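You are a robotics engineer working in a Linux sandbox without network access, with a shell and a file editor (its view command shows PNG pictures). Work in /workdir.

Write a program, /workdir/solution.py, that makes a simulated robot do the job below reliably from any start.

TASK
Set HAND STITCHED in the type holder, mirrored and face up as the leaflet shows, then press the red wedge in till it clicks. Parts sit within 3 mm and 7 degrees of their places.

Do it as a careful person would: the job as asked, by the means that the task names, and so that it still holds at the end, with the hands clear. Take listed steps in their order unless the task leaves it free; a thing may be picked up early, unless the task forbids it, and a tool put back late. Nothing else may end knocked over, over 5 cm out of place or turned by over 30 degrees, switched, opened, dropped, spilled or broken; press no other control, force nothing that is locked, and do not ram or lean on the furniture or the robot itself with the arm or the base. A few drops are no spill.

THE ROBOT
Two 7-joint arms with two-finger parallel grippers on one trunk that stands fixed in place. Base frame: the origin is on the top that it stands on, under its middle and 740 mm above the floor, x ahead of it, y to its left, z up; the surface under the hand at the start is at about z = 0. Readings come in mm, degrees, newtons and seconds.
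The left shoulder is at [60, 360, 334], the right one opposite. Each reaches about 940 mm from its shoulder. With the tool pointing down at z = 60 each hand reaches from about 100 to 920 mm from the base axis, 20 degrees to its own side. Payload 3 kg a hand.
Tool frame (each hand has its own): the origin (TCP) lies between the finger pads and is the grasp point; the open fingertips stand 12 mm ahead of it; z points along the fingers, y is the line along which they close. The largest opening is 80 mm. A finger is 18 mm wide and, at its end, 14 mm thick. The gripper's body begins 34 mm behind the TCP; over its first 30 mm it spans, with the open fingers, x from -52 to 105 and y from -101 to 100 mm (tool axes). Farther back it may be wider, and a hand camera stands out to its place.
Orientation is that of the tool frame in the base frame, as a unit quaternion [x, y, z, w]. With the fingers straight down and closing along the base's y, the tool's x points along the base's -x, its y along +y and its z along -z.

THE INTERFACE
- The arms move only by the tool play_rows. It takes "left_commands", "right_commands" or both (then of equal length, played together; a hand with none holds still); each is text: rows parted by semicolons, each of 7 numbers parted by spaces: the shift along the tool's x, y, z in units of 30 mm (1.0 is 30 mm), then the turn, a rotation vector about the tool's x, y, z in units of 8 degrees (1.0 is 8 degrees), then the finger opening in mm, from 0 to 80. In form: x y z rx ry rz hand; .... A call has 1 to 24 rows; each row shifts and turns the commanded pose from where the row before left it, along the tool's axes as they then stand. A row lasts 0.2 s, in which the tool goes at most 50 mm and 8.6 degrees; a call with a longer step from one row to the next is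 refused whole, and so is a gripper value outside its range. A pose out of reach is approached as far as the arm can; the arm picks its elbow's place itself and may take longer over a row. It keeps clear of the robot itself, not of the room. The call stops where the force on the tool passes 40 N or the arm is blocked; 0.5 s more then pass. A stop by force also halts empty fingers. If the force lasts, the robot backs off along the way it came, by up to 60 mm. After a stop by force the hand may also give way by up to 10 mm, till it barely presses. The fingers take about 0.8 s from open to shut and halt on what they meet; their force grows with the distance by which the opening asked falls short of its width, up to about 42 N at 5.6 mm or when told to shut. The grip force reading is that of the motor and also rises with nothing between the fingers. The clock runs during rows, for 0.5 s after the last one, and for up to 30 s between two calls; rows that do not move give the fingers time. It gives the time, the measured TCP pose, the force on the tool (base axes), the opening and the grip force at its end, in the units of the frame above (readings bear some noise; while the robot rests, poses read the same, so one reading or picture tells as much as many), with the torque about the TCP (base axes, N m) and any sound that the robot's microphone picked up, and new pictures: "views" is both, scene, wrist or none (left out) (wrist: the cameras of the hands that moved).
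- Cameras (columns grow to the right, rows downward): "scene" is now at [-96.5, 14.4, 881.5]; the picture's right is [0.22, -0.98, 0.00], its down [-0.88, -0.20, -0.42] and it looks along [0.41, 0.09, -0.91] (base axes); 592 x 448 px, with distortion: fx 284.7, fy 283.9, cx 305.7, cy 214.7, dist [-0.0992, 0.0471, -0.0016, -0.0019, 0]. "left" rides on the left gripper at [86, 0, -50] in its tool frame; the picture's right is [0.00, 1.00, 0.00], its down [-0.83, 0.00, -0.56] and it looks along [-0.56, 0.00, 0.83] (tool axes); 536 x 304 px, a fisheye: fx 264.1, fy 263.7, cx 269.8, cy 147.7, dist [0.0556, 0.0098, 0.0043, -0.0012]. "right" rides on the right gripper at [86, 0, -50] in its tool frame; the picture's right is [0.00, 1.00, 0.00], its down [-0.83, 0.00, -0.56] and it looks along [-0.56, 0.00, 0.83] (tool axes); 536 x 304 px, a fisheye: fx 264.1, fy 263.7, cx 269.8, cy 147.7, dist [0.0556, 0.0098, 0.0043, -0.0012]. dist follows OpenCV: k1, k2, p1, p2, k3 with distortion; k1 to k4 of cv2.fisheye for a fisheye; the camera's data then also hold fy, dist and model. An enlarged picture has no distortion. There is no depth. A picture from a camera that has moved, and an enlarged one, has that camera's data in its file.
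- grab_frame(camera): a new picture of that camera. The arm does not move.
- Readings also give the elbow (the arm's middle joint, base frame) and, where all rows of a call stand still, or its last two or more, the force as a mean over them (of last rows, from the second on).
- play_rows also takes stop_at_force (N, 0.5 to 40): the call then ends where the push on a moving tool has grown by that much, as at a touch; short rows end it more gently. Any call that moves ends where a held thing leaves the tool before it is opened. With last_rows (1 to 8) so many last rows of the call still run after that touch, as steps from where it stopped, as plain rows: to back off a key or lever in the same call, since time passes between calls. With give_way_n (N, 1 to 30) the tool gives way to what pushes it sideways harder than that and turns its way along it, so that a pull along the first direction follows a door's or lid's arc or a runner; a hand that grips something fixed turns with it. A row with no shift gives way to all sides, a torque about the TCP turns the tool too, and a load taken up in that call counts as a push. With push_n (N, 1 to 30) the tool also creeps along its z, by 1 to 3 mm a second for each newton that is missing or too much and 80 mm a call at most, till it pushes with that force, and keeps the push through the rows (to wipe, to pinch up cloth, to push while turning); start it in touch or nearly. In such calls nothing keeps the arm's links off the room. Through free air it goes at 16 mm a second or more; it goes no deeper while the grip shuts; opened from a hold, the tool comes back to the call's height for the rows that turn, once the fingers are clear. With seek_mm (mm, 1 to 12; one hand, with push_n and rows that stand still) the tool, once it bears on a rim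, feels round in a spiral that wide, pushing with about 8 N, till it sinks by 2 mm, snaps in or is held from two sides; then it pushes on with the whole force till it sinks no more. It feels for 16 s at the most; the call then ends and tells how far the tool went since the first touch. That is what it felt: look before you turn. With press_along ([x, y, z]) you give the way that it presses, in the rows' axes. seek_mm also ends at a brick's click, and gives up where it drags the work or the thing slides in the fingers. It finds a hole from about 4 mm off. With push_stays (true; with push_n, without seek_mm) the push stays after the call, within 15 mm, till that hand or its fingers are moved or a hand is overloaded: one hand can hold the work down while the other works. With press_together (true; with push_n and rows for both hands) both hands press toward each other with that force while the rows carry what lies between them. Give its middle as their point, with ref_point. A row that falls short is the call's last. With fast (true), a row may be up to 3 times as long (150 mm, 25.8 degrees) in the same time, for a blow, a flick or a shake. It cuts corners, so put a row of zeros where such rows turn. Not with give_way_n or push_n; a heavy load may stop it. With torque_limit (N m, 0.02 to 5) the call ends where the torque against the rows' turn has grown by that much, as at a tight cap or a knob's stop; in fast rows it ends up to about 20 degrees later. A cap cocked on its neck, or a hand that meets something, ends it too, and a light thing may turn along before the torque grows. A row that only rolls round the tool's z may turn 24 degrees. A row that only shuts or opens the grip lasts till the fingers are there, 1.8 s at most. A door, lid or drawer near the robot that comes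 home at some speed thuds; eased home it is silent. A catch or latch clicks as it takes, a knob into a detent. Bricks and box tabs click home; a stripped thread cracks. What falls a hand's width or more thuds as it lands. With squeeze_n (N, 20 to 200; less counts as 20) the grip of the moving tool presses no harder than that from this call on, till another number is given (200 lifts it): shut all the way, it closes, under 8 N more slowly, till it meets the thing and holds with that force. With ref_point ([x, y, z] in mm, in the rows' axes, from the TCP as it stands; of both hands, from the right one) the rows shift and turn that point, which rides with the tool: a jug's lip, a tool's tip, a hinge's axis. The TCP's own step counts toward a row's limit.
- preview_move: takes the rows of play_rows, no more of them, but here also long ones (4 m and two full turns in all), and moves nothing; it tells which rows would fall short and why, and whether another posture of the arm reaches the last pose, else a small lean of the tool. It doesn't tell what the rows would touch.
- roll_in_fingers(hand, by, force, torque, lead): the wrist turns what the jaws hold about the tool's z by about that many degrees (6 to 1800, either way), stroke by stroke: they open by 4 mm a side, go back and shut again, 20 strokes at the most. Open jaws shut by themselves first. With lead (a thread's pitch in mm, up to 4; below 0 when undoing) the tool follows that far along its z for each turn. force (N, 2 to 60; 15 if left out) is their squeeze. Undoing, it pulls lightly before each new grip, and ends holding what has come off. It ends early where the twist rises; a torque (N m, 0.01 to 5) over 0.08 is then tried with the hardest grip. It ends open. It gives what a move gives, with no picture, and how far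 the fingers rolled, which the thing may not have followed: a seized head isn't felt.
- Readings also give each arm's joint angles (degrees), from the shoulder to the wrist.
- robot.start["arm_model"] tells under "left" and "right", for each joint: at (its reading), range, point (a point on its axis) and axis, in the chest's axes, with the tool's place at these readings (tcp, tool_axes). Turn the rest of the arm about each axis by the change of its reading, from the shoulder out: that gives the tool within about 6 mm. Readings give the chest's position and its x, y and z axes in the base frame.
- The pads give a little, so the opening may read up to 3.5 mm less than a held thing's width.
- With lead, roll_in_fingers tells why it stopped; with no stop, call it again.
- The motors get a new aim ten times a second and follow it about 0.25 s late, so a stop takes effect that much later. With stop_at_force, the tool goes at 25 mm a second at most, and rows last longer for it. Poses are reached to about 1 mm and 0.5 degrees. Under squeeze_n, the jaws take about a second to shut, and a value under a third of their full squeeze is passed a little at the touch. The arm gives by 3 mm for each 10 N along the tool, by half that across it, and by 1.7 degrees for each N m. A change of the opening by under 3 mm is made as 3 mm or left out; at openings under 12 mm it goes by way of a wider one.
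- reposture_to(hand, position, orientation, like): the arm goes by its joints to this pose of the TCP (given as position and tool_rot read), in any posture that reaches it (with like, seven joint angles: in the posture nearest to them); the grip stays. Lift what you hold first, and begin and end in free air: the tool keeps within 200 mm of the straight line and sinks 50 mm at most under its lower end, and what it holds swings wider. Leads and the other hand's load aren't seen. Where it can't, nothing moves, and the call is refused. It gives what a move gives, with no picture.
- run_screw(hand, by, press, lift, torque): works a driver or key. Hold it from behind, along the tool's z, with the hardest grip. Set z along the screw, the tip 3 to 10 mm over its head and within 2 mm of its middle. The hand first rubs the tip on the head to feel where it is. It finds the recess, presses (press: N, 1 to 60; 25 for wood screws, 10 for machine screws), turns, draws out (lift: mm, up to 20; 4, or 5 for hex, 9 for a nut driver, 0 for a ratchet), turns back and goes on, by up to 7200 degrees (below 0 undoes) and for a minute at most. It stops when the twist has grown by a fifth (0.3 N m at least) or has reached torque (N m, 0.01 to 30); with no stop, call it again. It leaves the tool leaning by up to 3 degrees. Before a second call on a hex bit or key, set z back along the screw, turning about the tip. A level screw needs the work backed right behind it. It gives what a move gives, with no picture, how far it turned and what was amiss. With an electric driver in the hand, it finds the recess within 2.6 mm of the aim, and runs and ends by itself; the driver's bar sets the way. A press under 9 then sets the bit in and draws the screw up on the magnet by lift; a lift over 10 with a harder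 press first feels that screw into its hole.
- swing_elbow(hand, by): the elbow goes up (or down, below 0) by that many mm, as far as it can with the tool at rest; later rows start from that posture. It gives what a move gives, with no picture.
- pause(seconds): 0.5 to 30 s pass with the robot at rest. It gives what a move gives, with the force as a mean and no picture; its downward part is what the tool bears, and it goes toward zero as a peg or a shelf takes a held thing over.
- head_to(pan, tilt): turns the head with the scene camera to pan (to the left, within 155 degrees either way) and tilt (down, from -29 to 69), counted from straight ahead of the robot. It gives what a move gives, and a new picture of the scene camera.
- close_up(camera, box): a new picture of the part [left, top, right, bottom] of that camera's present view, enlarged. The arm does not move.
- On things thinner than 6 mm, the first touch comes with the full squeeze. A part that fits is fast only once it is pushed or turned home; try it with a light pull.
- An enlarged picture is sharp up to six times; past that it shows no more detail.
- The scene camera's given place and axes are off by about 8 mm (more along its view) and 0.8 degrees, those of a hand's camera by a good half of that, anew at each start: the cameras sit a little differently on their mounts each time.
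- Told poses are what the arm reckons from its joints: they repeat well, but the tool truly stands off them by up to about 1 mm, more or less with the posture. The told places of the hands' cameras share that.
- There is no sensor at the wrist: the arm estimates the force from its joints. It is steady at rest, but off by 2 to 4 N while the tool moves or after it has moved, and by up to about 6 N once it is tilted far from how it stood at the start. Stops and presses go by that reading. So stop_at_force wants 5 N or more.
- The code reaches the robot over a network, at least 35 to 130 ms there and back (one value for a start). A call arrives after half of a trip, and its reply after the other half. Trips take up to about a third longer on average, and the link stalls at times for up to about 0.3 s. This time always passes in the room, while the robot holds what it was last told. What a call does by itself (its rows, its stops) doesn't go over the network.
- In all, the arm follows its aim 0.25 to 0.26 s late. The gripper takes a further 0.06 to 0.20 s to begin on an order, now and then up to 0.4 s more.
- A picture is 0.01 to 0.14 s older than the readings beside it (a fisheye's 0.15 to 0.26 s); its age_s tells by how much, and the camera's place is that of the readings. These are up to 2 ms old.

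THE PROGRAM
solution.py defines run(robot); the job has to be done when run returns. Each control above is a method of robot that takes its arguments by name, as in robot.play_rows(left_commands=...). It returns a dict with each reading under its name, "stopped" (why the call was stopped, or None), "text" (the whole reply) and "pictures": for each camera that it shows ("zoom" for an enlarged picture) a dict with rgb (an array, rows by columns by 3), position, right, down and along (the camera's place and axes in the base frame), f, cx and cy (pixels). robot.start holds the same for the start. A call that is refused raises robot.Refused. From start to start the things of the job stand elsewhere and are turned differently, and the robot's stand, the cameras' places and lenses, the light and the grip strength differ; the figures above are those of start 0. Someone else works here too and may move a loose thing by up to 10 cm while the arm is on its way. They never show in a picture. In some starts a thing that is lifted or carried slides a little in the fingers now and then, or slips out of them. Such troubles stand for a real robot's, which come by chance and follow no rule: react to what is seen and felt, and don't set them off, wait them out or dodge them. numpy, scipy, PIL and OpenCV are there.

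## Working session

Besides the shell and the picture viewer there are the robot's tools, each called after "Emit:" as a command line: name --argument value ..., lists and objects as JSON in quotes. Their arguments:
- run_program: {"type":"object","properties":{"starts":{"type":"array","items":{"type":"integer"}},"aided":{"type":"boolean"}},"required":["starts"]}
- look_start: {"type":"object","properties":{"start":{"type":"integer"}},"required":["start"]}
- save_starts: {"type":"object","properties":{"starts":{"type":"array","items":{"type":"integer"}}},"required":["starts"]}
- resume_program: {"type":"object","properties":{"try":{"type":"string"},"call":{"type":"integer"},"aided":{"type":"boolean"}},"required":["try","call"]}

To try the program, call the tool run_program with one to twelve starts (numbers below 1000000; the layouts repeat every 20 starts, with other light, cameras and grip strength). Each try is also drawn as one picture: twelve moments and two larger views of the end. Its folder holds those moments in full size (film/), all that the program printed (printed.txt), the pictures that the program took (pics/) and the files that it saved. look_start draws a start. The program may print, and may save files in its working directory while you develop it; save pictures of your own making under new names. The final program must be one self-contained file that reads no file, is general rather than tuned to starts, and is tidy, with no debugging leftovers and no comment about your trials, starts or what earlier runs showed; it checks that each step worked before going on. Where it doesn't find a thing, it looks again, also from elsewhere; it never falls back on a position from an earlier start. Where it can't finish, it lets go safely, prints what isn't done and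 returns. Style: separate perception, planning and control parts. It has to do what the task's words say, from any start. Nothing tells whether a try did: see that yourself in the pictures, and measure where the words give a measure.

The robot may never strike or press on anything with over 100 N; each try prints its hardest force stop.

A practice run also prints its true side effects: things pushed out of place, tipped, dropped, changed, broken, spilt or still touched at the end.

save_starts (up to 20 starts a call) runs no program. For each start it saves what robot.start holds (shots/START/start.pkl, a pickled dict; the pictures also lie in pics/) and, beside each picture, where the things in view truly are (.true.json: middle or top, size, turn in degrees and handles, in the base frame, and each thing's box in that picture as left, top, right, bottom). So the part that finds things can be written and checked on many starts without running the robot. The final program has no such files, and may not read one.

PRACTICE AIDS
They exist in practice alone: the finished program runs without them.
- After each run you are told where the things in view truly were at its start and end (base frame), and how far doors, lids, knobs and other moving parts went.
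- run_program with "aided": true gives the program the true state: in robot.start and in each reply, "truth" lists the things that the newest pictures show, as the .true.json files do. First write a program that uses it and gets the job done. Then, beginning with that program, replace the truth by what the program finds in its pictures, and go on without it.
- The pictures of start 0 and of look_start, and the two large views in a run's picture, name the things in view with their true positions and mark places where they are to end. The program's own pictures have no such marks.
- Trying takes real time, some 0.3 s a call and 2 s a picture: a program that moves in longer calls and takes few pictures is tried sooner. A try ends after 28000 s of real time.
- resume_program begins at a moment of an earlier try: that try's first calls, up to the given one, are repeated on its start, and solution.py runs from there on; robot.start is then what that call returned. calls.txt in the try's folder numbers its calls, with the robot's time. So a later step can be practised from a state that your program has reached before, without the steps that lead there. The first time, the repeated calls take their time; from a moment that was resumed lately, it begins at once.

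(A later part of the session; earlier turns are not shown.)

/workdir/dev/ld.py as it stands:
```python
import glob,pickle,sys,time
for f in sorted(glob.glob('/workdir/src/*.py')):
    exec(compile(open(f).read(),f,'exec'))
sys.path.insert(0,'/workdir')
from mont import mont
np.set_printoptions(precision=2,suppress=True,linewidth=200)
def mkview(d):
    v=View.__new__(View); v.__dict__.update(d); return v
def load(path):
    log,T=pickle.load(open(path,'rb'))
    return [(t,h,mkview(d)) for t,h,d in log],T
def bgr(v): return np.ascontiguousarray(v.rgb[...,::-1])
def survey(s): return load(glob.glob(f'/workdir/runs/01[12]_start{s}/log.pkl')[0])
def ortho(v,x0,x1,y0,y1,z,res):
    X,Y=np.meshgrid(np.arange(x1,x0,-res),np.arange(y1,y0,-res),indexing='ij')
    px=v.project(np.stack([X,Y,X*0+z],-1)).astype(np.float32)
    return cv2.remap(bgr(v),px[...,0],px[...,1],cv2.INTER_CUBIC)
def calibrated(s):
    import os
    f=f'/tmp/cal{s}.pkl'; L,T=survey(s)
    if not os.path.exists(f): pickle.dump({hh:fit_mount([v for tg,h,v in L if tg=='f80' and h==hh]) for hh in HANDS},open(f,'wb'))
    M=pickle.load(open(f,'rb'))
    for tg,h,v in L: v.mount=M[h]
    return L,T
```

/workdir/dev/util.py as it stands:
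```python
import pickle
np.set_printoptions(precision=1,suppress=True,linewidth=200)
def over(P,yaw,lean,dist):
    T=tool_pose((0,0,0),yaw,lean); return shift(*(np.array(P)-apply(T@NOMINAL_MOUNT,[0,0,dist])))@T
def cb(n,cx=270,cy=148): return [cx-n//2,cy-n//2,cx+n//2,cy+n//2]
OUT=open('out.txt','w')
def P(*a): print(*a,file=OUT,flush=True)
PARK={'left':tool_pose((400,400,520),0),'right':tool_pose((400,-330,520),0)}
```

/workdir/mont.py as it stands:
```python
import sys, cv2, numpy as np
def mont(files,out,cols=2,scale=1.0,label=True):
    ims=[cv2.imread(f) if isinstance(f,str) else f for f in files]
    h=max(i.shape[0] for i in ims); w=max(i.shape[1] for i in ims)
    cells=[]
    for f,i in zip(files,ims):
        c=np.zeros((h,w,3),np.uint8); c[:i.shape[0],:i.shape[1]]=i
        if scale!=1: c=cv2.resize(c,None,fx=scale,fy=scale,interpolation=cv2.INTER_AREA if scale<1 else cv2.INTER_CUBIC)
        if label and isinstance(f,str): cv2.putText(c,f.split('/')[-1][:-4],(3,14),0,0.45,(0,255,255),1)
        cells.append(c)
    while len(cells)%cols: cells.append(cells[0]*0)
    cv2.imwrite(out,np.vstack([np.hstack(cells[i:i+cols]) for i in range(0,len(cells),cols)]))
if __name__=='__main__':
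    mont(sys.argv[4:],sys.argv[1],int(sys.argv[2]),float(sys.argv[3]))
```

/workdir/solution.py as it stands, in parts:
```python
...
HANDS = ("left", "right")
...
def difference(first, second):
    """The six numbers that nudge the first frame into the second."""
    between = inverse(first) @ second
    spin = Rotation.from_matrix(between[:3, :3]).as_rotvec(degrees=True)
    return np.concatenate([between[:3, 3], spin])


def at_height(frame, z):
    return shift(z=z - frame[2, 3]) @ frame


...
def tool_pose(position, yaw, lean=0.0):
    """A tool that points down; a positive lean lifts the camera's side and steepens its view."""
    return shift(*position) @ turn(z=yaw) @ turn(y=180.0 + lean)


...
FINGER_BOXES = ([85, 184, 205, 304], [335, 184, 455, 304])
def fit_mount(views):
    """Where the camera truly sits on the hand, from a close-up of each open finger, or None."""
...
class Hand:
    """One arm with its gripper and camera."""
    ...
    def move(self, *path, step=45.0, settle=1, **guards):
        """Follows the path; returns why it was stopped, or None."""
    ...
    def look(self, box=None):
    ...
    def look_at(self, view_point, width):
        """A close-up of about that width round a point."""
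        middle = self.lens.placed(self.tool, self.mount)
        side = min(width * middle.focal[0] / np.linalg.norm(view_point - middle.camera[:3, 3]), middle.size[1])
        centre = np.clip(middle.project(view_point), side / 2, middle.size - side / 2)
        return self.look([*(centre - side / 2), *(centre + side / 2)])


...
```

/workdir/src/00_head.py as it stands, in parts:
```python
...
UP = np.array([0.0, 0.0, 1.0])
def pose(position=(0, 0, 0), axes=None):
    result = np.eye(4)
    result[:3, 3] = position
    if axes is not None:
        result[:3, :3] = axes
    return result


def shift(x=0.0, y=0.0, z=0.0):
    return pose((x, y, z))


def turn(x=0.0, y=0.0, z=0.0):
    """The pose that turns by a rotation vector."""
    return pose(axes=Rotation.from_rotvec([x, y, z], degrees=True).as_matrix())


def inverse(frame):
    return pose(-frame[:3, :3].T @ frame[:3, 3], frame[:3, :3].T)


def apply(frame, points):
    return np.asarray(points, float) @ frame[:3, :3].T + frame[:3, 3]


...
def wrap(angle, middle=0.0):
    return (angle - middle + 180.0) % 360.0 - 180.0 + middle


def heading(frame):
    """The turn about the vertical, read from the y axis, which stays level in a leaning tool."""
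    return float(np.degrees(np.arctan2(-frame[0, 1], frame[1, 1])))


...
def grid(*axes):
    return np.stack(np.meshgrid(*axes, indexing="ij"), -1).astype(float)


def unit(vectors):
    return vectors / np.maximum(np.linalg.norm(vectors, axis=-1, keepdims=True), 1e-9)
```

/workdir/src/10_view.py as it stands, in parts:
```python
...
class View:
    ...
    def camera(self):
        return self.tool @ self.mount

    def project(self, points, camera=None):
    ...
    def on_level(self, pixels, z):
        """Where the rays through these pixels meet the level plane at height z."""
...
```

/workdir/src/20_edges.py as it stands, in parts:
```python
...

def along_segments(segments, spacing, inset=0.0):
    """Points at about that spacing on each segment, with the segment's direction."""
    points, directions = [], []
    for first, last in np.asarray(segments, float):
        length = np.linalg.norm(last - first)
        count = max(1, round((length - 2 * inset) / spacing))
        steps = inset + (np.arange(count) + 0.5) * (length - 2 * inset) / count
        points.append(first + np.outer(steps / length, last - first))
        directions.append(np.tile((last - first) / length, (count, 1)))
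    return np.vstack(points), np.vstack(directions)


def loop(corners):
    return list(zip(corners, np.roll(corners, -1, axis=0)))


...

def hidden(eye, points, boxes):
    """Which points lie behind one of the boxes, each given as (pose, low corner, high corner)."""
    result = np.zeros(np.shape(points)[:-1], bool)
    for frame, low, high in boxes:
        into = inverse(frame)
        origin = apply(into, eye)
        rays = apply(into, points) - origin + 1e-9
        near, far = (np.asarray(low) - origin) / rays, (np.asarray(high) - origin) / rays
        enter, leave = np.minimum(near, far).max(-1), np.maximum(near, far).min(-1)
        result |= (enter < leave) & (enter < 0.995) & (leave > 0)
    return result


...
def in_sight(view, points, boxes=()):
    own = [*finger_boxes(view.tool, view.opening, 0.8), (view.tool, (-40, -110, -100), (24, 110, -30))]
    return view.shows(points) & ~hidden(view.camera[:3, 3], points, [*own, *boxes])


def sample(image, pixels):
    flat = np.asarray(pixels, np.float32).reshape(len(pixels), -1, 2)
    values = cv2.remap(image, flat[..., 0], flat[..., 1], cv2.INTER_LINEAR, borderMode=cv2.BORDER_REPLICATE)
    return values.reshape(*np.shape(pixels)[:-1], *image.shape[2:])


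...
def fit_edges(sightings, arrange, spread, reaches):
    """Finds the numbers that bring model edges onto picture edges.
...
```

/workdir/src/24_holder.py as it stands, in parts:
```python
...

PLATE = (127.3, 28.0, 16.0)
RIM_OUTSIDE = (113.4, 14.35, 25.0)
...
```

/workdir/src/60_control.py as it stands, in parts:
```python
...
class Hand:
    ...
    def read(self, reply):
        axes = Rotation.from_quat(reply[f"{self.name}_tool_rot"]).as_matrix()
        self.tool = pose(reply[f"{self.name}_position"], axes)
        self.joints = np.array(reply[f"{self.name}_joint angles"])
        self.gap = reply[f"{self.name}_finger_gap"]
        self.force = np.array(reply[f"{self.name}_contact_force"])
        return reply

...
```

View /workdir/m0.png

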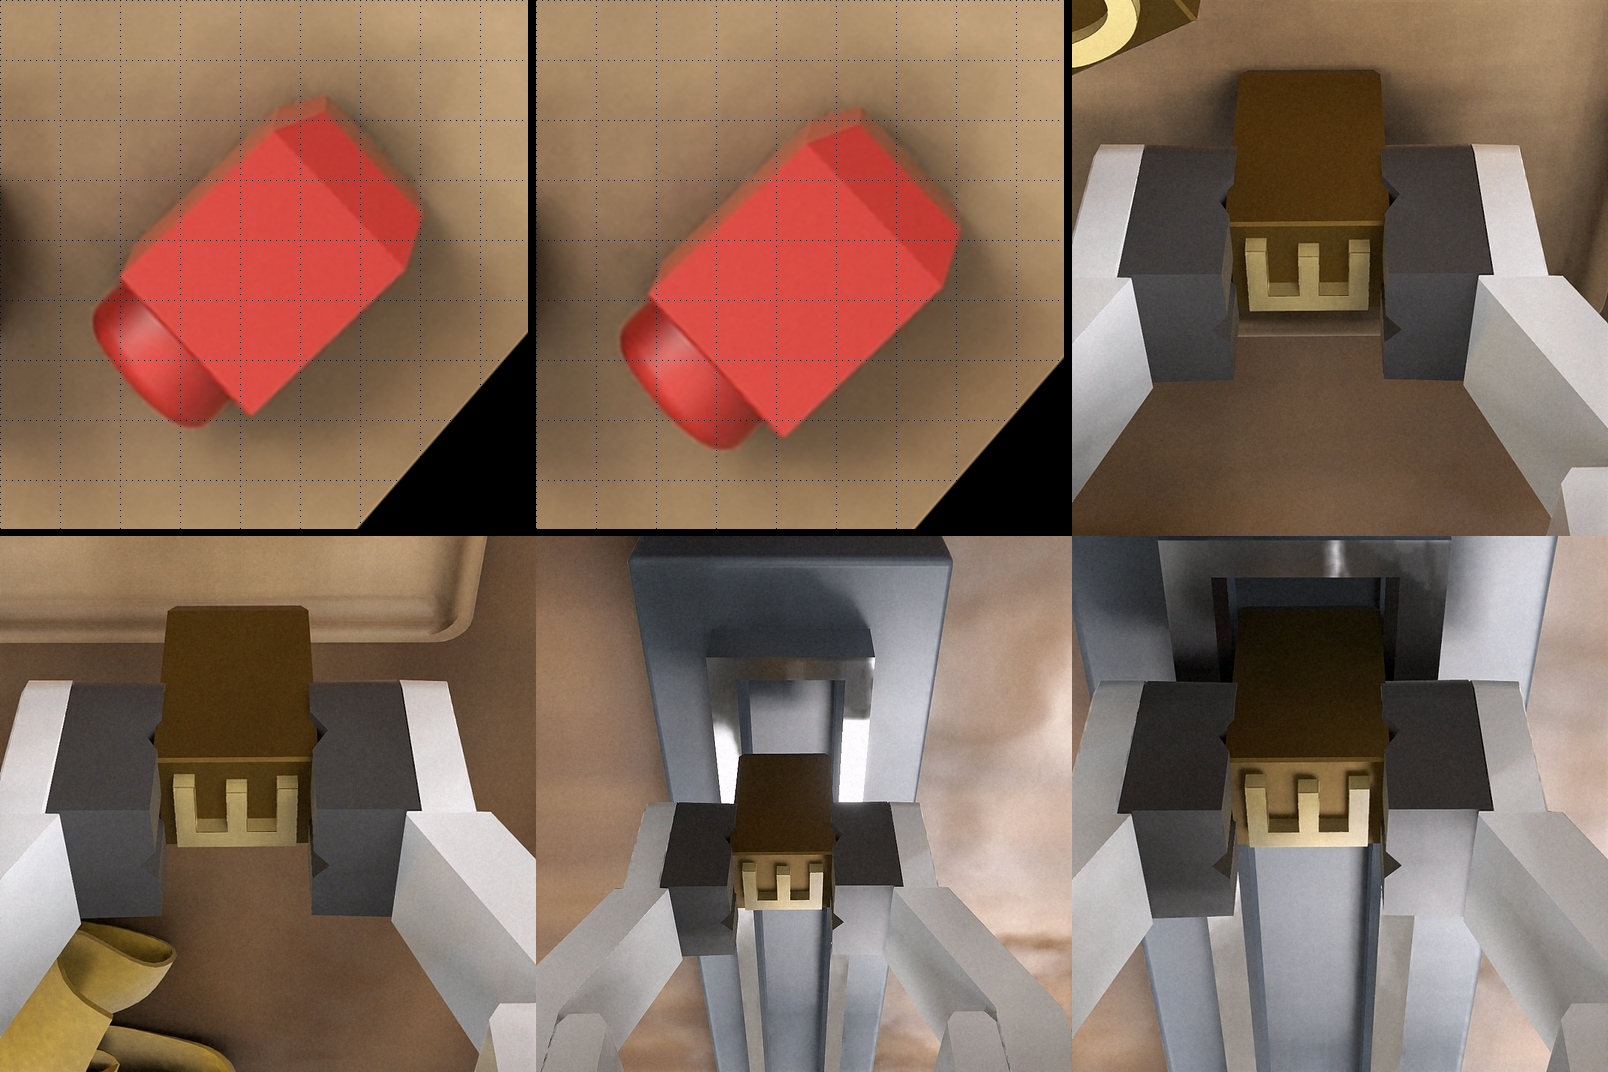

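```bash
cd /workdir
cat > src/05_things.py <<'E'
# ======================================================================================
# Models of the things
# ======================================================================================

SPACER, WEDGE, UNREAD = "_", "#", "?"
LINE = "_HAND_STITCHED_"[::-1] + WEDGE  # as set from the holder's plain end to its marked end

# The holder's parts as half length, half width and top; its x axis points to the marked end.
PLATE = (127.3, 28.0, 16.0)
RIM_OUTSIDE = (113.4, 14.35, 25.0)
RIM_INSIDE = (108.4, 9.45, 25.0)
SLOT = (107.0, 8.2, 16.0)
MARK = shift(99.0, -21.0)
TRAY_HALF, TRAY_FLOOR, TRAY_RIM = 90.0, 5.0, 10.0
RELIEF = 1.5


def loop(corners):
    return list(zip(corners, np.roll(corners, -1, axis=0)))


def rectangle(half_x, half_y, z):
    return np.array([[-half_x, -half_y, z], [half_x, -half_y, z], [half_x, half_y, z], [-half_x, half_y, z]])


def arc(x, y, half_x, half_y, first, last):
    angles = np.radians(np.linspace(first, last, 13))
    return list(zip(x + half_x * np.cos(angles), y + half_y * np.sin(angles)))


# The middle lines of the letters' strokes, as they print.
STROKES = {
    "A": [[(-4.5, -6), (-0.4, 6), (0.4, 6), (4.5, -6)], [(-3, -2.3), (3, -2.3)]],
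    "C": [arc(0, 0, 4.3, 5.1, 35, 325)],
    "D": [[(0, -5), (-4.1, -5), (-4.1, 5), *arc(-0.3, 0, 4.4, 5, 90, -90)]],
    "E": [[(3.8, 5), (-3.8, 5), (-3.8, -5), (4, -5)], [(-3.8, 0), (3.3, 0)]],
    "H": [[(-3.9, -6), (-3.9, 6)], [(3.9, -6), (3.9, 6)], [(-3.9, 0), (3.9, 0)]],
    "I": [[(0, -6), (0, 6)]],
    "L": [[(-3.4, 6), (-3.4, -5), (3.8, -5)]],
    "N": [[(-4, -6), (-4, 6), (-3.4, 6), (3.4, -6), (4, -6), (4, 6)]],
    "P": [[(-3.7, -6), (-3.7, 5), *arc(0.6, 2.1, 3.1, 2.9, 90, -90), (-3.7, -0.8)]],
    "S": [[*arc(0, 2.6, 3.6, 2.5, 15, 260), *arc(0.1, -2.5, 3.9, 2.6, 80, -168)]],
    "T": [[(-4.4, 5), (4.4, 5)], [(0, 5), (0, -6)]],
}


@dataclass(frozen=True)
class Shape:
    """A block with a tapered foot. Its origin is its middle; z points to its face."""

    metal: str
    size: tuple
    foot: tuple = (1.6, 0.8)  # the taper's height and inset
    knob: tuple = (0.0, 0.0)  # height and radius

    @property
    def half(self):
        return np.array(self.size) / 2

    @cached_property
    def rings(self):
        """The corners at the face, at the top of the taper and at the sole."""
        (x, y, z), (height, inset) = self.half, self.foot
        return rectangle(x, y, z), rectangle(x, y, height - z), rectangle(x - inset, y - inset, -z)

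    @cached_property
    def parts(self):
        """The corners of each convex part."""
        height, radius = self.knob
        knob = [[(x, y, self.half[2] + rise) for x, y in arc(0, 0, reach, reach, 0, 360)]
                for rise, reach in ((0, radius), (height - 1.5, radius), (height, radius - 1.5))]
        return [np.vstack(self.rings)] + [np.vstack(knob)] * (height > 0)

    @cached_property
    def corners(self):
        return np.vstack(self.parts)

    @cached_property
    def edges(self):
        """Points on the block's edges, their directions, and the normals of the two faces beside each."""
        face, waist, sole = self.rings
        sides = np.array([[0, -1, 0], [1, 0, 0], [0, 1, 0], [-1, 0, 0]])
        slopes = unit(sides - UP * self.foot[1] / self.foot[0])
        ends = [*loop(face), *loop(waist), *loop(sole), *zip(face, waist), *zip(waist, sole)]
        faces = [*zip(sides, [UP] * 4), *zip(sides, slopes), *zip(slopes, [-UP] * 4),
                 *zip(sides, np.roll(sides, 1, 0)), *zip(slopes, np.roll(slopes, 1, 0))]
        parts = [along_segments([pair], 1.2, 0.5) for pair in ends]
        normals = np.repeat(faces, [len(points) for points, _ in parts], axis=0)
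        return *(np.vstack(part) for part in zip(*parts)), normals


SHAPES = {letter: Shape("brass", (9, 16, 23) if letter == "I" else (14, 16, 23)) for letter in (*STROKES, UNREAD)}
SHAPES[SPACER] = Shape("steel", (11, 16, 20))
SHAPES[WEDGE] = Shape("red", (16, 16, 22), (4.0, 2.2), (6.0, 6.8))
SYMMETRY = {"H": 2, "I": 2, "N": 2, SPACER: 2, WEDGE: 4}  # equal turns about the piece's z


@dataclass(eq=False)
class Piece:
    kind: str
    pose: np.ndarray
    match: float = 1.0

    @property
    def shape(self):
        return SHAPES[self.kind]

    @property
    def place(self):
        return self.pose[:3, 3]

    @property
    def upright(self):
        return self.pose[2, 2] > 0.9

    @property
    def corners(self):
        return apply(self.pose, self.shape.corners)

    @property
    def box(self):
        return self.pose, self.shape.corners.min(0), self.shape.corners.max(0)

    def resting(self, level):
        """The piece raised or lowered so that it rests on that level."""
        return Piece(self.kind, shift(z=level - self.corners[:, 2].min()) @ self.pose, self.match)


E
python3 - <<'E'
s=open('/workdir/src/20_edges.py').read()
a=s.index('def along_segments'); b=s.index('def hidden')
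seg=s[a:s.index('def loop')]
open('/workdir/src/20_edges.py','w').write(s[:a]+s[b:])
t=open('/workdir/src/05_things.py').read()
open('/workdir/src/05_things.py','w').write(t.replace('def loop(',seg+'def loop('))
s=open('/workdir/src/24_holder.py').read()
s=s[:s.index('PLATE = (')]+s[s.index('TABLE = '):]
open('/workdir/src/24_holder.py','w').write(s)
E
cat > src/28_pieces.py <<'E'
# ======================================================================================
# Perception: the pieces
# ======================================================================================

PIXEL = 0.5  # mm per pixel of a piece's close map
GLYPH_YAWS = np.arange(0.0, 360.0, 7.5)
LYING = (turn(y=90), turn(y=90) @ turn(z=90))
FACE_DOWN = turn(x=180)


def square_map(reach, pixel):
    steps = np.arange(-reach, reach + pixel / 2, pixel)
    return grid(steps, steps, [0.0])[:, :, 0]


def metal_maps(view, points):
    """How much each point looks like brass, steel and red paint; nan where it is hidden."""
    hues = sample(view.hues, view.project(points))
    shown = in_sight(view, points)
    red, blue = hues[..., 0], hues[..., 1]
    wooden = shown & (red - blue > 0.2)
    ground_red, ground_blue = np.median(hues[wooden], axis=0)[:2] if wooden.sum() > 50 else (0.25, -0.3)
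    warmth = (red - blue) / (ground_red - ground_blue)
    maps = {
        "brass": np.clip((ground_blue - blue - 0.12) / 0.15, 0, 1) * (red < 0.75),
        "steel": np.clip((0.72 - warmth) / 0.3, 0, 1),
        "red": np.clip((red + blue - 0.25) / 0.3, 0, 1) * (red > 0.45),
    }
    return {metal: np.where(shown, values, np.nan).astype(np.float32) for metal, values in maps.items()}


@lru_cache(maxsize=None)
def glyph_bank():
    """Each mirrored letter at each yaw, as a zero-mean unit pattern, and the mask of its type's face."""
    patterns, masks = [], []
    for letter, strokes in STROKES.items():
        canvas = np.zeros((241, 241), np.float32)
        cv2.polylines(canvas, [np.int32(np.multiply(line, [-10, 10]) + 120) for line in strokes], False, 1.0, 23)
        canvas[:60] = canvas[181:] = 0
        canvas = cv2.GaussianBlur(canvas, (0, 0), 5)
        for yaw in GLYPH_YAWS:
            local = apply(turn(z=-yaw), square_map(10.0, PIXEL))[..., :2]
            mask = (np.abs(local) < SHAPES[letter].half[:2] - 0.4).all(-1).ravel()
            values = sample(canvas, local * 10 + 120).ravel()
            patterns.append(unit(mask * (values - values[mask].mean())))
            masks.append(mask)
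    return np.float32(patterns), np.float32(masks)


def read_face(view, face, reach):
    """The letter that shows best in a plane near its origin: (correlation, letter, its frame)."""
    patterns, masks = glyph_bank()
    points = apply(face, square_map(10.0 + reach, PIXEL))
    shades = cv2.GaussianBlur(sample(view.tones, view.project(points))[..., 1], (0, 0), 0.6)
    windows = np.lib.stride_tricks.sliding_window_view(shades - shades.mean(), (41, 41)).reshape(-1, 41 * 41)
    spread = windows**2 @ masks.T - (windows @ masks.T) ** 2 / masks.sum(1)
    scores = windows @ patterns.T / np.sqrt(spread + 0.2)
    spot, pattern = np.unravel_index(scores.argmax(), scores.shape)
    letter, yaw = divmod(pattern, len(GLYPH_YAWS))
    frame = face @ shift(*square_map(reach, PIXEL).reshape(-1, 3)[spot]) @ turn(z=GLYPH_YAWS[yaw])
    return float(scores.max()), list(STROKES)[letter], frame


def silhouette(piece, eye, middle, reach, pixel):
    """The part of a level map that the piece's own colour covers; steel sides only mirror the ground."""
    parts = [apply(piece.pose, part) for part in piece.shape.parts]
    if piece.shape.metal == "steel":
        parts = [parts[0][parts[0][:, 2] > parts[0][:, 2].max() - 1.7]]
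    mask = np.zeros((round(2 * reach / pixel) + 1,) * 2, np.uint8)
    for part in parts:
        flat = eye + (part - eye) * (middle[2] - eye[2]) / (part[:, 2:] - eye[2])
        corners = np.int32(((flat - middle)[:, 1::-1] + reach) / pixel * 16)
        cv2.fillConvexPoly(mask, cv2.convexHull(corners), 1, shift=4)
    return mask.astype(np.float32)


def by_outline(view, metal, middle, level):
    """For each way in which a piece of that metal can rest, the pose whose outline suits best."""
    kinds = {"brass": (UNREAD, "I"), "steel": (SPACER,), "red": (WEDGE,)}[metal]
    colour = metal_maps(view, middle + square_map(38.0, PIXEL))[metal]
    if metal == "brass":
        colour = np.maximum(colour, ndimage.grey_closing(np.nan_to_num(colour), size=(9, 9)))
    colour = np.nan_to_num(colour - 0.5)
    found = []
    for kind in kinds:
        for rest in (np.eye(4), *LYING[:1 if kind == WEDGE else 2], FACE_DOWN):
            options = []
            for yaw in range(0, 360 if kind == WEDGE and rest is LYING[0] else 180, 10):
                piece = Piece(kind, shift(*middle) @ turn(z=yaw) @ rest).resting(level)
                mask = silhouette(piece, view.camera[:3, 3], middle, 28.0, PIXEL)
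                gain = cv2.matchTemplate(colour, mask, cv2.TM_CCORR)
                step = square_map(10.0, PIXEL).reshape(-1, 3)[gain.argmax()]
                step *= (view.camera[2, 3] - piece.place[2]) / (view.camera[2, 3] - middle[2])
                options.append((gain.max() * PIXEL**2, Piece(kind, shift(*step) @ piece.pose, gain.max() / mask.sum())))
            found.append(max(options, key=lambda option: option[0]))
    return found


def shown_edges(view, piece, boxes):
    points, directions, normals = piece.shape.edges
    toward = unit(apply(inverse(piece.pose), view.camera[:3, 3]) - points)
    shown = ((normals * toward[:, None]).sum(2) > 0.05).any(1) & in_sight(view, apply(piece.pose, points), boxes)
    height, radius = piece.shape.knob
    if height:
        knob = (piece.pose @ shift(z=piece.shape.half[2]), (-radius, -radius, 0), (radius, radius, height))
        shown &= ~hidden(view.camera[:3, 3], apply(piece.pose, points), [knob])
    return points[shown], directions[shown]


def fit_resting(view, piece, boxes=()):
    """The piece, moved on its level to where its edges are seen, with the share of them found."""
    points, directions = shown_edges(view, piece, boxes)
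    if len(points) < 25:
        return Piece(piece.kind, piece.pose, 0.0)

    def moved(step):
        return shift(*piece.place + [step[0], step[1], 0]) @ turn(z=step[2]) @ shift(*-piece.place) @ piece.pose

    step, (matches,) = fit_edges([(view, points, directions)], lambda step: [(moved(step), view.camera)],
                                 (1.5, 1.5, 6.0), (1.6, 1.0, 0.6))
    return Piece(piece.kind, moved(step), float(matches.mean()))


def identify(view, metal, middle, level, boxes):
    """The piece that a patch of that metal's colour belongs to, or None."""
    eye = view.camera[:3, 3]
    outlines = by_outline(view, metal, middle, level)
    top = max(gain for gain, _ in outlines)
    if top < 35.0:
        return None
    if metal == "brass":
        stand = max((option for option in outlines if option[1].upright), key=lambda option: option[0])[1]
        rise = stand.shape.half[2] + RELIEF
        score, letter, face = read_face(view, shift(*stand.place + UP * rise), 6.0)
        if DEBUG: print('   glyph',letter,round(score,2))
        if score > 0.66:
            return fit_resting(view, Piece(letter, face @ shift(z=-rise)), boxes)
    fits = []
    for gain, piece in outlines:
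        if gain > 0.75 * top and piece.match > 0.25 and not (metal == "brass" and piece.upright):
            for end in (0, 180) if abs(piece.pose[2, 2]) < 0.5 and metal != "red" else (0,):
                turned = shift(*piece.place) @ turn(z=end) @ shift(*-piece.place) @ piece.pose
                fit = fit_resting(view, Piece(piece.kind, turned), boxes)
                fits.append((fit.match + 1.5 * gain / top + 0.04 * fit.upright, fit))
                if DEBUG: print('   ',fit.kind,fit.pose[2,:3],round(gain),round(piece.match,2),round(fit.match,2))
    best = max(fits, key=lambda option: option[0])[1] if fits else None
    return best if best and best.match > 0.3 else None


def find_pieces(view, around, reach, level_at):
    """The pieces that a view shows within reach of a point; level_at is None where none can be."""
    middle = np.array([*around[:2], 14.0])
    points = middle + square_map(reach + 30.0, 1.0)
    pieces, covered = [], np.zeros(points.shape[:2], np.float32)
    for metal, colour in sorted(metal_maps(view, points).items()):
        colour = np.nan_to_num(colour)
        labels, _ = ndimage.label(ndimage.binary_opening(colour > 0.5, iterations=2))
        colour[ndimage.binary_dilation((np.bincount(labels.ravel()) > 2600)[labels] & (labels > 0), iterations=6)] = 0
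        tried = np.zeros(colour.shape, bool)
        for _ in range(40):
            strength = cv2.GaussianBlur(colour * (1 - covered), (0, 0), 4.0) * ~tried
            strength[np.linalg.norm(points - middle, axis=2) > reach * 1.42] = 0
            if strength.max() < 0.3:
                break
            spot = points.reshape(-1, 3)[strength.argmax()]
            tried |= np.linalg.norm(points - spot, axis=2) < 10.0
            level = level_at(spot)
            if DEBUG: print(metal,spot,round(float(strength.max()),2))
            piece = None if level is None else identify(view, metal, spot, level, [other.box for other in pieces])
            if piece and all(np.linalg.norm(piece.place - other.place) > 8.0 for other in pieces):
                pieces.append(piece)
                mask = silhouette(piece, view.camera[:3, 3], middle, reach + 30.0, 1.0)
                covered = np.maximum(covered, cv2.dilate(mask, np.ones((5, 5))))
    return pieces


E
cat >> dev/ld.py <<'E'
DEBUG=False
def draw(v,pieces,img=None):
    i=bgr(v).copy() if img is None else img
    for p in pieces:
        pts,_=shown_edges(v,p,())
        for x,y in v.project(apply(p.pose,pts)): cv2.circle(i,(int(x*4),int(y*4)),3,(0,255,0),-1,cv2.LINE_AA,2)
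        x,y=v.project(p.place); cv2.putText(i,f"{p.kind}{'' if p.upright else ' L' if p.pose[2,2]>-.5 else ' D'} {p.match:.2f}",(int(x)+10,int(y)-25),0,.55,(255,255,0),2)
    return i
E
cat > dev/t_pc.py <<'E'
exec(open('dev/ld.py').read())
ims=[];t0=time.time();n=0
for s in (40,48,52):
    L,T=load(f'runs/013_start{s}/log.pkl')
    for tg,h,v in L:
        if tg not in sys.argv[1].split(','): continue
        c=v.on_level(v.size/2,14); ps=find_pieces(v,c,100 if tg=='tray' else 40,lambda p:5.0); n+=len(ps)
        ims.append(draw(v,ps)); out=''
        for p in ps:
            t=min(T,key=lambda t:np.linalg.norm(np.array(t['centre'])-p.place)); d=p.place-t['centre']
            if np.linalg.norm(d)<8: out+=f" {p.kind}/{t['name'][7]} {d[0]:.1f},{d[1]:.1f},{wrap((heading(p.pose)-t['yaw'])*SYMMETRY.get(p.kind,1))/SYMMETRY.get(p.kind,1):.0f}"
        print(s,h,out)
print(time.time()-t0,n)
mont(ims[:20],'m0.png',3 if len(ims)<10 else 5,1 if len(ims)<10 else .6)
E
python3 dev/t_pc.py tray
```

```text
40 left  E/e 0.9,0.3,-1 C/c 0.9,0.0,3 T/t 1.2,-0.4,0 H/h 1.8,0.6,-1 I/i 0.9,-0.4,1 S/s 1.7,-0.3,0 _/b 1.2,0.2,-0
40 right  H/h 0.0,-0.3,-0 D/d -0.0,-0.6,0 T/t 0.7,-0.1,0 D/d -0.5,-0.1,1 N/n 0.4,0.3,-0 A/a -0.1,0.1,0 _/b -0.1,-0.6,-0 _/b 0.5,-0.8,-1
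48 left  E/e 0.4,0.1,-1 C/c 0.4,-0.2,-0 T/t 0.9,-0.5,-0 H/h 1.3,0.3,-2 S/s 1.4,-0.5,0 I/i 0.6,-0.6,0 _/b 0.8,0.1,-0
48 right  H/h -1.7,-0.2,1 D/d -0.8,-0.3,0 T/t -0.7,-0.1,-3 D/d -1.4,0.7,-0 A/a -1.0,0.4,-1 N/n -0.7,0.6,2 _/b -1.6,0.4,-0 _/b -1.0,-0.2,-1
52 left  H/h 0.1,-0.2,-0 T/t -0.1,-0.8,1 C/c -0.2,-0.3,1 E/e -0.2,-0.1,0 S/s 0.4,-0.2,-1 I/i -0.4,-0.5,-0 _/b 0.1,-0.6,-1
52 right  D/d 0.6,-0.0,-0 H/h -0.4,-0.6,1 T/t 0.7,0.5,0 D/d -0.0,0.3,1 N/n 0.7,1.0,1 A/a 0.1,1.1,-0 _/b -0.0,-0.1,-1 _/b 0.2,0.4,-1
22.47334885597229 54
```

View /workdir/m0.png

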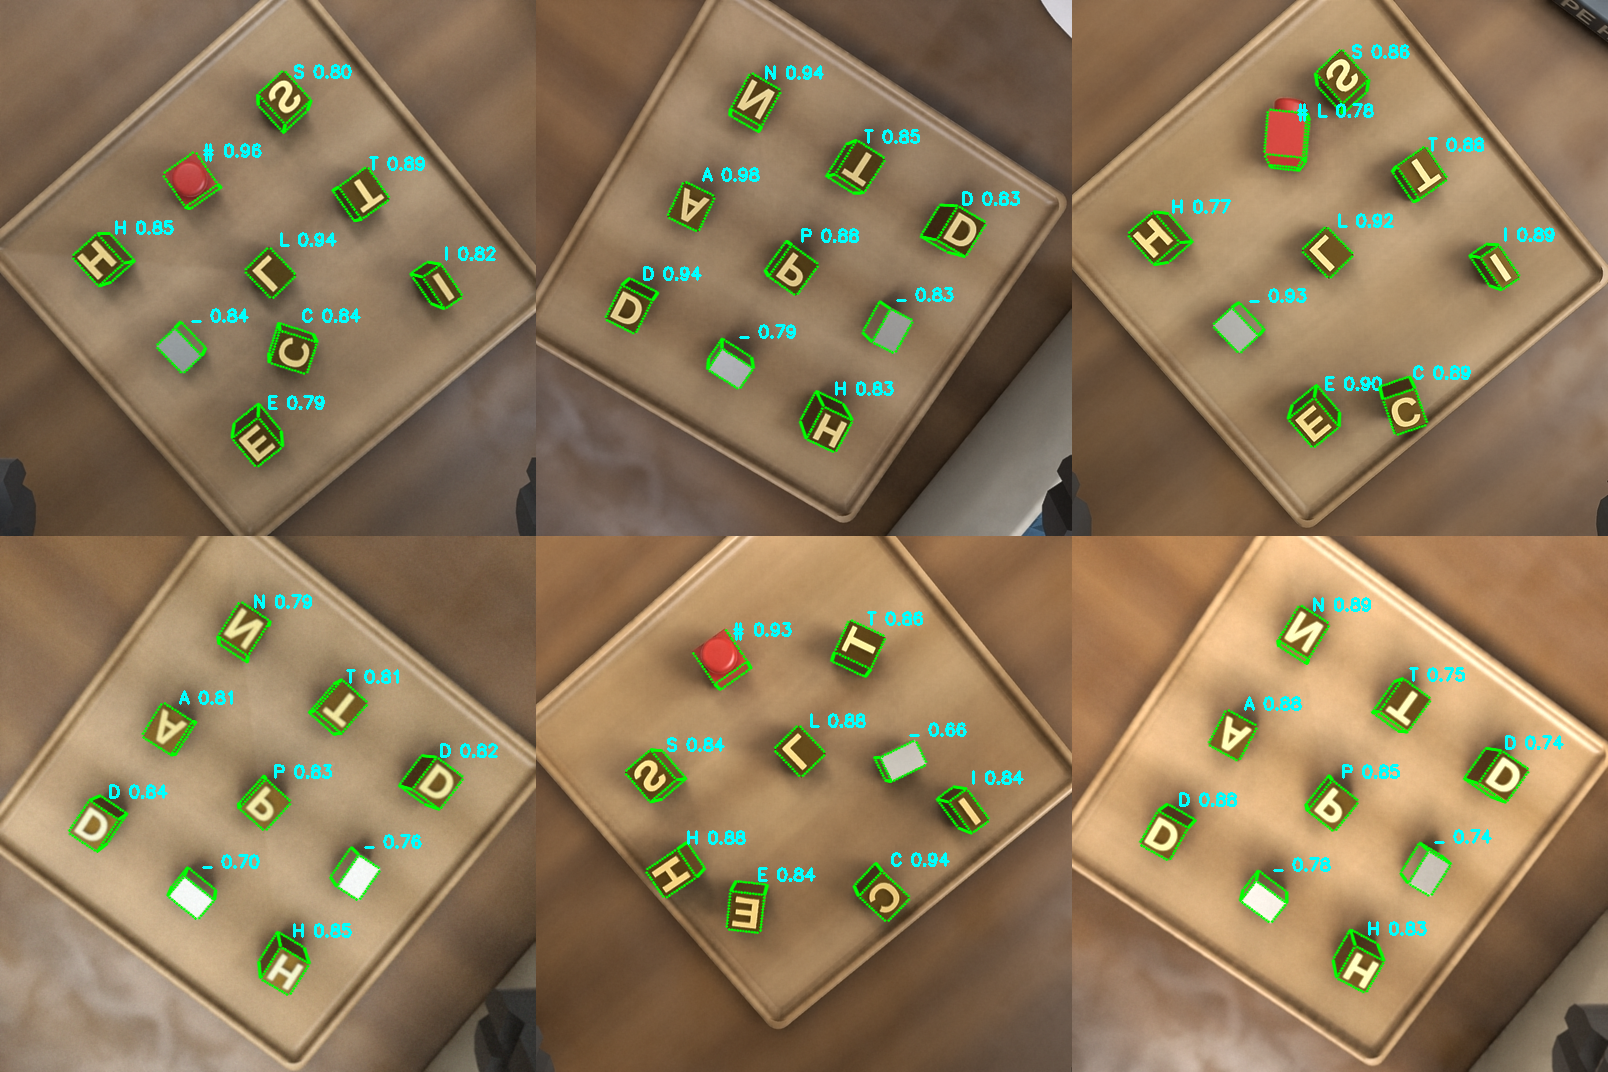

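```bash
cd /workdir; python3 dev/t_pc.py hover
```

```text
40 left  H/h 1.6,1.2,0
40 left  T/t 1.3,1.3,-0
40 left  C/c 0.8,0.4,0
40 left  C/c 1.6,1.8,0 E/e 1.1,2.8,-0
40 left  S/s 1.5,1.0,0
40 right  I/d -1.7,5.4,68 T/t 0.4,-0.5,0
40 right  A/a -0.1,-0.5,0 I/n 1.2,-0.9,-33
40 right  _/b -0.5,-0.6,0
40 right  T/h 1.6,0.1,-93 _/b 0.2,-0.2,-0
40 right  T/t 0.3,-0.7,0 N/n 0.1,-0.3,1
48 left  H/h 0.6,1.5,-1
48 left  T/t 0.6,1.2,-0 I/i -0.4,0.8,1
48 left  I/c -0.2,1.1,1
48 left  E/e 0.8,2.6,1 C/c 0.3,1.2,-0
48 left  S/s 1.1,1.2,2 I/t 0.3,2.5,-2
48 right  I/d -3.7,6.4,74 T/t -0.5,0.3,1
48 right  A/a 0.0,0.5,-0
48 right  _/b 1.2,1.3,-0
48 right  I/h -0.4,-3.3,2 _/b -0.4,1.3,-1
48 right  T/t -0.3,-0.4,-1 N/n -0.4,0.5,1
52 left  S/s 0.1,2.0,179 I/h -3.4,1.9,7
52 left  T/t 0.8,-0.6,-0 I/i -0.8,0.9,13 _/b 0.4,-0.5,0
52 left  E/e -0.6,0.7,-2 C/c -1.1,-0.2,-0
52 left  I/e 2.5,0.3,0 C/c 0.6,0.1,2
52 left  T/t 0.1,-0.1,2
52 right  T/t 0.2,-0.0,2 I/d 0.4,-4.6,3
52 right  A/a -0.1,0.1,-0
52 right  _/b 4.2,-0.8,-45
52 right  H/h -0.5,-1.1,4 _/b 0.0,-0.0,-0
52 right  T/t -0.1,-1.9,2 N/n 0.1,-0.0,1
17.96041989326477 71
```

View /workdir/m0.png

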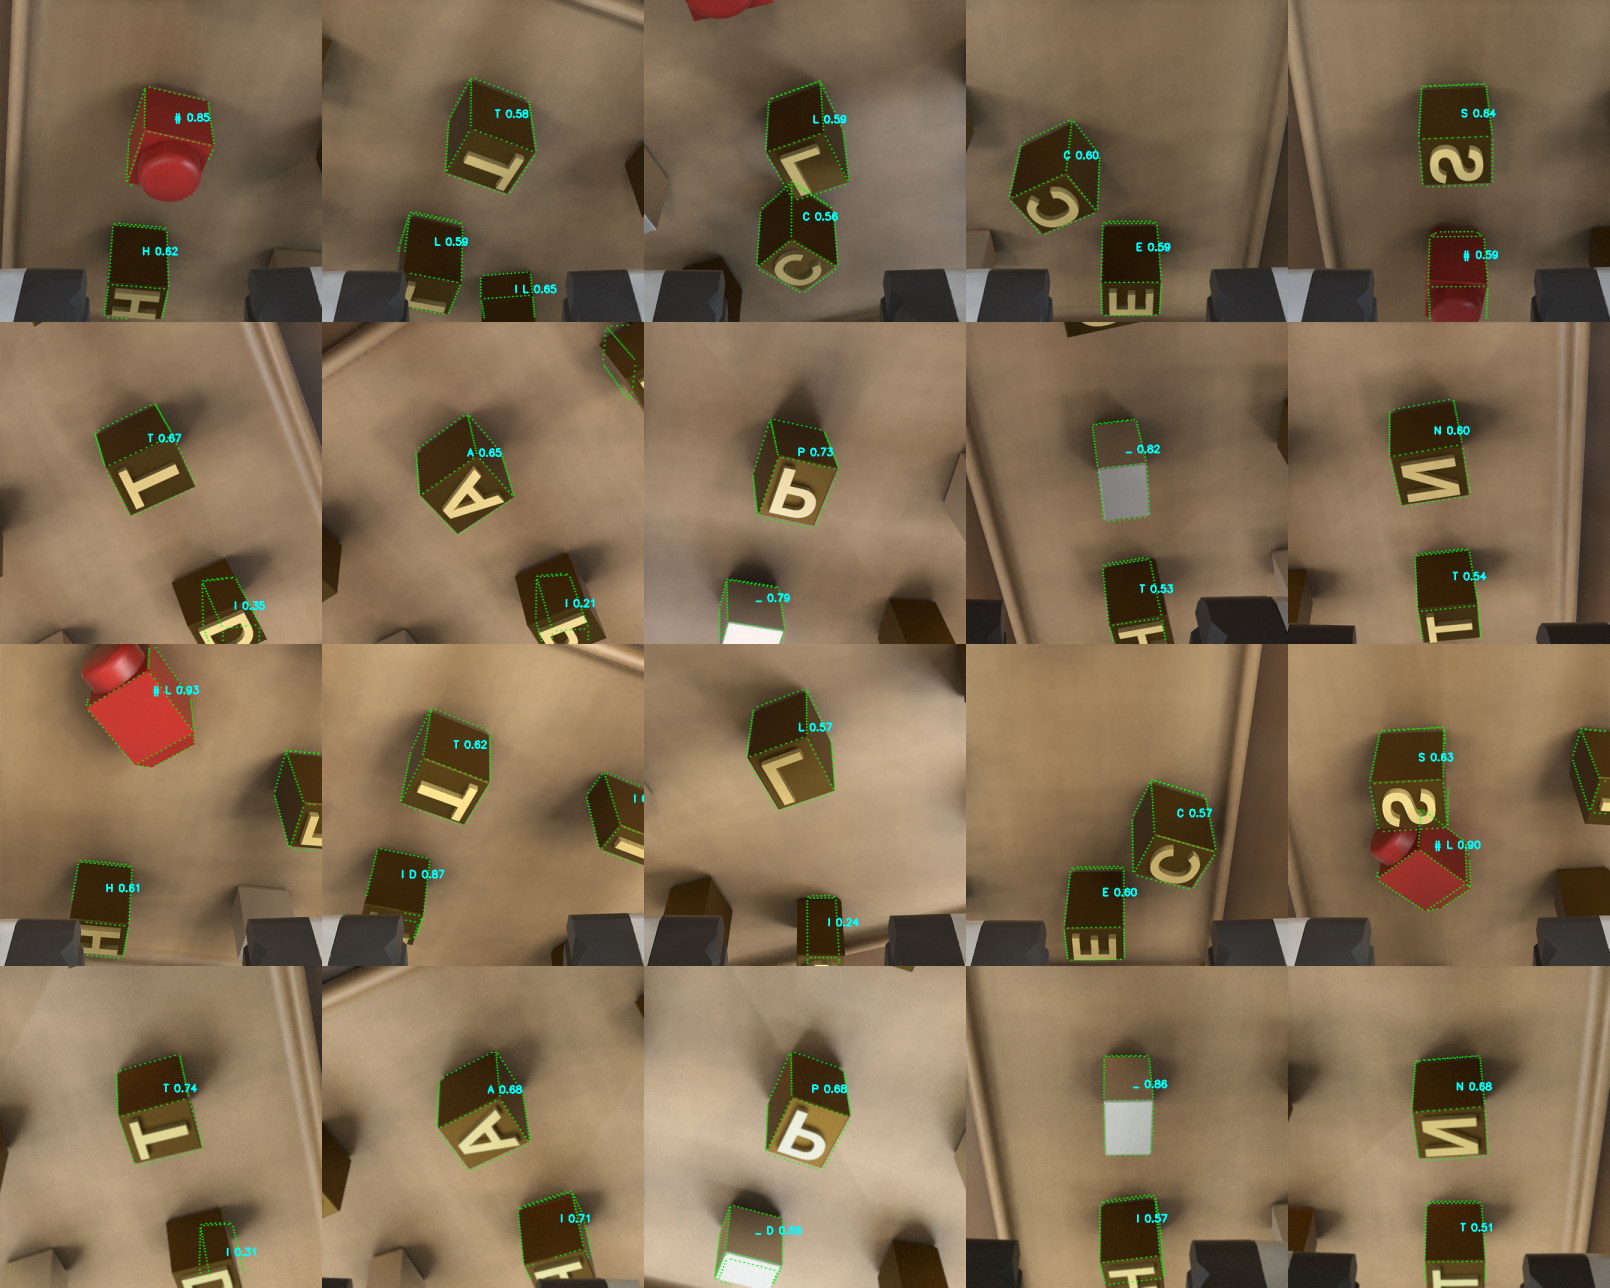

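```bash
cd /workdir && cat > /tmp/a.py <<'E'
exec(open('dev/ld.py').read())
G=pickle.load(open('/tmp/G.pkl','rb'))
def run(keys,kind,variants):
  for var in variants:
    SHAPES[kind]=var; ms=[];off=[]
    for k in keys:
        for tg,d,F in G[k]:
            if tg!='hover': continue
            v=V.setdefault(id(d),mkview(d)); p=fit_resting(v,Piece(kind,F).resting(5)); p=fit_resting(v,p); ms.append(p.match)
    print(var.size,var.foot,round(np.mean(ms),3))
V={}
run('handstce','?',[Shape('brass',(14,16,h),f) for h in (21.5,22,22.5,23) for f in ((1,.6),(1.6,.8),(2,1))])
run('_','_',[Shape('steel',(11,16,h),f) for h in (19.5,20,20.5) for f in ((1,.6),(1.6,.8),(2,1))])
E
python3 /tmp/a.py
```

```text
(14, 16, 21.5) (1, 0.6) 0.807
(14, 16, 21.5) (1.6, 0.8) 0.835
(14, 16, 21.5) (2, 1) 0.87
(14, 16, 22) (1, 0.6) 0.739
(14, 16, 22) (1.6, 0.8) 0.749
(14, 16, 22) (2, 1) 0.75
(14, 16, 22.5) (1, 0.6) 0.678
(14, 16, 22.5) (1.6, 0.8) 0.674
(14, 16, 22.5) (2, 1) 0.701
(14, 16, 23) (1, 0.6) 0.654
(14, 16, 23) (1.6, 0.8) 0.642
(14, 16, 23) (2, 1) 0.634
(11, 16, 19.5) (1, 0.6) 0.89
(11, 16, 19.5) (1.6, 0.8) 0.898
(11, 16, 19.5) (2, 1) 0.863
(11, 16, 20) (1, 0.6) 0.768
(11, 16, 20) (1.6, 0.8) 0.832
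(11, 16, 20) (2, 1) 0.872
(11, 16, 20.5) (1, 0.6) 0.717
(11, 16, 20.5) (1.6, 0.8) 0.726
(11, 16, 20.5) (2, 1) 0.766
```

```bash
cd /workdir && sed -i '/^run(/d' /tmp/a.py && cat >> /tmp/a.py <<'E'
run('handstce','?',[Shape('brass',(14,16,h),f) for h in (20.5,21,21.5) for f in ((1.6,.8),(2,1),(2.5,1),(2,.6))])
run('_','_',[Shape('steel',(11,16,h),f) for h in (19,19.5,20) for f in ((2,1),(2.5,1),(2,.6))])
E
python3 /tmp/a.py
```

```text
(14, 16, 20.5) (1.6, 0.8) 0.781
(14, 16, 20.5) (2, 1) 0.722
(14, 16, 20.5) (2.5, 1) 0.684
(14, 16, 20.5) (2, 0.6) 0.756
(14, 16, 21) (1.6, 0.8) 0.886
(14, 16, 21) (2, 1) 0.814
(14, 16, 21) (2.5, 1) 0.755
(14, 16, 21) (2, 0.6) 0.813
(14, 16, 21.5) (1.6, 0.8) 0.835
(14, 16, 21.5) (2, 1) 0.87
(14, 16, 21.5) (2.5, 1) 0.806
(14, 16, 21.5) (2, 0.6) 0.822
(11, 16, 19) (2, 1) 0.736
(11, 16, 19) (2.5, 1) 0.684
(11, 16, 19) (2, 0.6) 0.816
(11, 16, 19.5) (2, 1) 0.863
(11, 16, 19.5) (2.5, 1) 0.807
(11, 16, 19.5) (2, 0.6) 0.819
(11, 16, 20) (2, 1) 0.872
(11, 16, 20) (2.5, 1) 0.816
(11, 16, 20) (2, 0.6) 0.872
```

```bash
cd /workdir && sed -i 's/(9, 16, 23) if letter == "I" else (14, 16, 23))/(9 if letter == "I" else 14, 16, 21.5))/; s/foot: tuple = (1.6, 0.8)/foot: tuple = (2.0, 0.8)/' src/05_things.py && cat > dev/e9.py <<'E'
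def run(robot):
    H={h:Hand(robot,h) for h in HANDS}; log=[]
    def rec(tag,h,v):
        log.append((tag,h,{k:x for k,x in v.__dict__.items() if k not in('tones','grain','hues')}))
    for h in HANDS: H[h].move(at_height(H[h].tool,400),PARK[h])
    a,b=H['left'],H['right']
    a.mount=fit_mount([a.look(x) for x in FINGER_BOXES])
    b.opening=24
    b.move(tool_pose((380,-150,260),0)@turn(x=-25),settle=2)
    c=apply(b.tool,[20,0,-50])
    a.move(over(c,-90,-31,360),settle=2); P(difference(a.aim,a.tool)); rec('side','left',a.look_at(c,260)); T=[b.tool]
    b.move(tool_pose((380,-150,260),-90,-25),settle=2); rec('front','left',a.look_at(apply(b.tool,[0,0,-50]),300)); T.append(b.tool)
    pickle.dump((log,T),open('log.pkl','wb'))
E
cat src/*.py dev/util.py dev/e9.py > solution.py
```

```text
(no output)
```

Emit:
run_program --starts '[0]' --aided true

```text
start 0: the program ran to its end; ended at 15 s after 9 calls; force stops 0; side effects: none; picture: runs/014_start0/film.png
truly, at the start (base frame, mm): type holder middle [320.0, -8.0, 13.0], turned -1.0 degrees; spacer block middle [295.0, -255.0, 15.0], turned -87.0 degrees; letter d type middle [230.0, 363.0, 17.0], turned -84.0 degrees; letter e type middle [345.0, -255.0, 17.0], turned -90.0 degrees; letter h type middle [245.0, -255.0, 17.0], turned 92.0 degrees; letter c type middle [326.0, -219.0, 17.0], turned -61.0 degrees; letter t type middle [295.0, -155.0, 17.0], turned -95.0 degrees; letter i type middle [345.0, -155.0, 17.0], turned -96.0 degrees; letter t type middle [233.0, 313.0, 17.0], turned -86.0 degrees; letter s type middle [245.0, -155.0, 17.0], turned -88.0 degrees; spacer block middle [279.0, 367.0, 15.0], turned -80.0 degrees; letter d type middle [337.0, 271.0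, 17.0], turned -82.0 degrees; letter n type middle [237.0, 263.0, 17.0], turned 97.0 degrees; letter a type middle [287.0, 267.0, 17.0], turned -80.0 degrees; letter h type middle [329.0, 370.0, 17.0], turned -80.0 degrees; spacer block middle [333.0, 321.0, 15.0], turned 3.0 degrees
truly, at the end (base frame, mm): type holder middle [320.0, -8.0, 13.0], turned -1.0 degrees; spacer block middle [295.0, -255.0, 15.0], turned -87.0 degrees; letter d type middle [230.0, 363.0, 17.0], turned -84.0 degrees; letter e type middle [345.0, -255.0, 17.0], turned -90.0 degrees; letter h type middle [245.0, -255.0, 17.0], turned 92.0 degrees; letter c type middle [326.0, -219.0, 17.0], turned -61.0 degrees; letter t type middle [295.0, -155.0, 17.0], turned -95.0 degrees; letter i type middle [345.0, -155.0, 17.0], turned -96.0 degrees; letter t type middle [233.0, 313.0, 17.0], turned -86.0 degrees; letter s type middle [245.0, -155.0, 17.0], turned -88.0 degrees; spacer block middle [279.0, 367.0, 15.0], turned -80.0 degrees; letter d type middle [337.0, 271.0, 17.0], turned -82.0 degrees; letter n type middle [237.0, 263.0, 17.0], turned 97.0 degrees; letter a type middle [287.0, 267.0, 17.0], turned -80.0 degrees; letter h type middle [329.0, 370.0, 17.0], turned -80.0 degrees; spacer block middle [333.0, 321.0, 15.0], turned 3.0 degrees
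```

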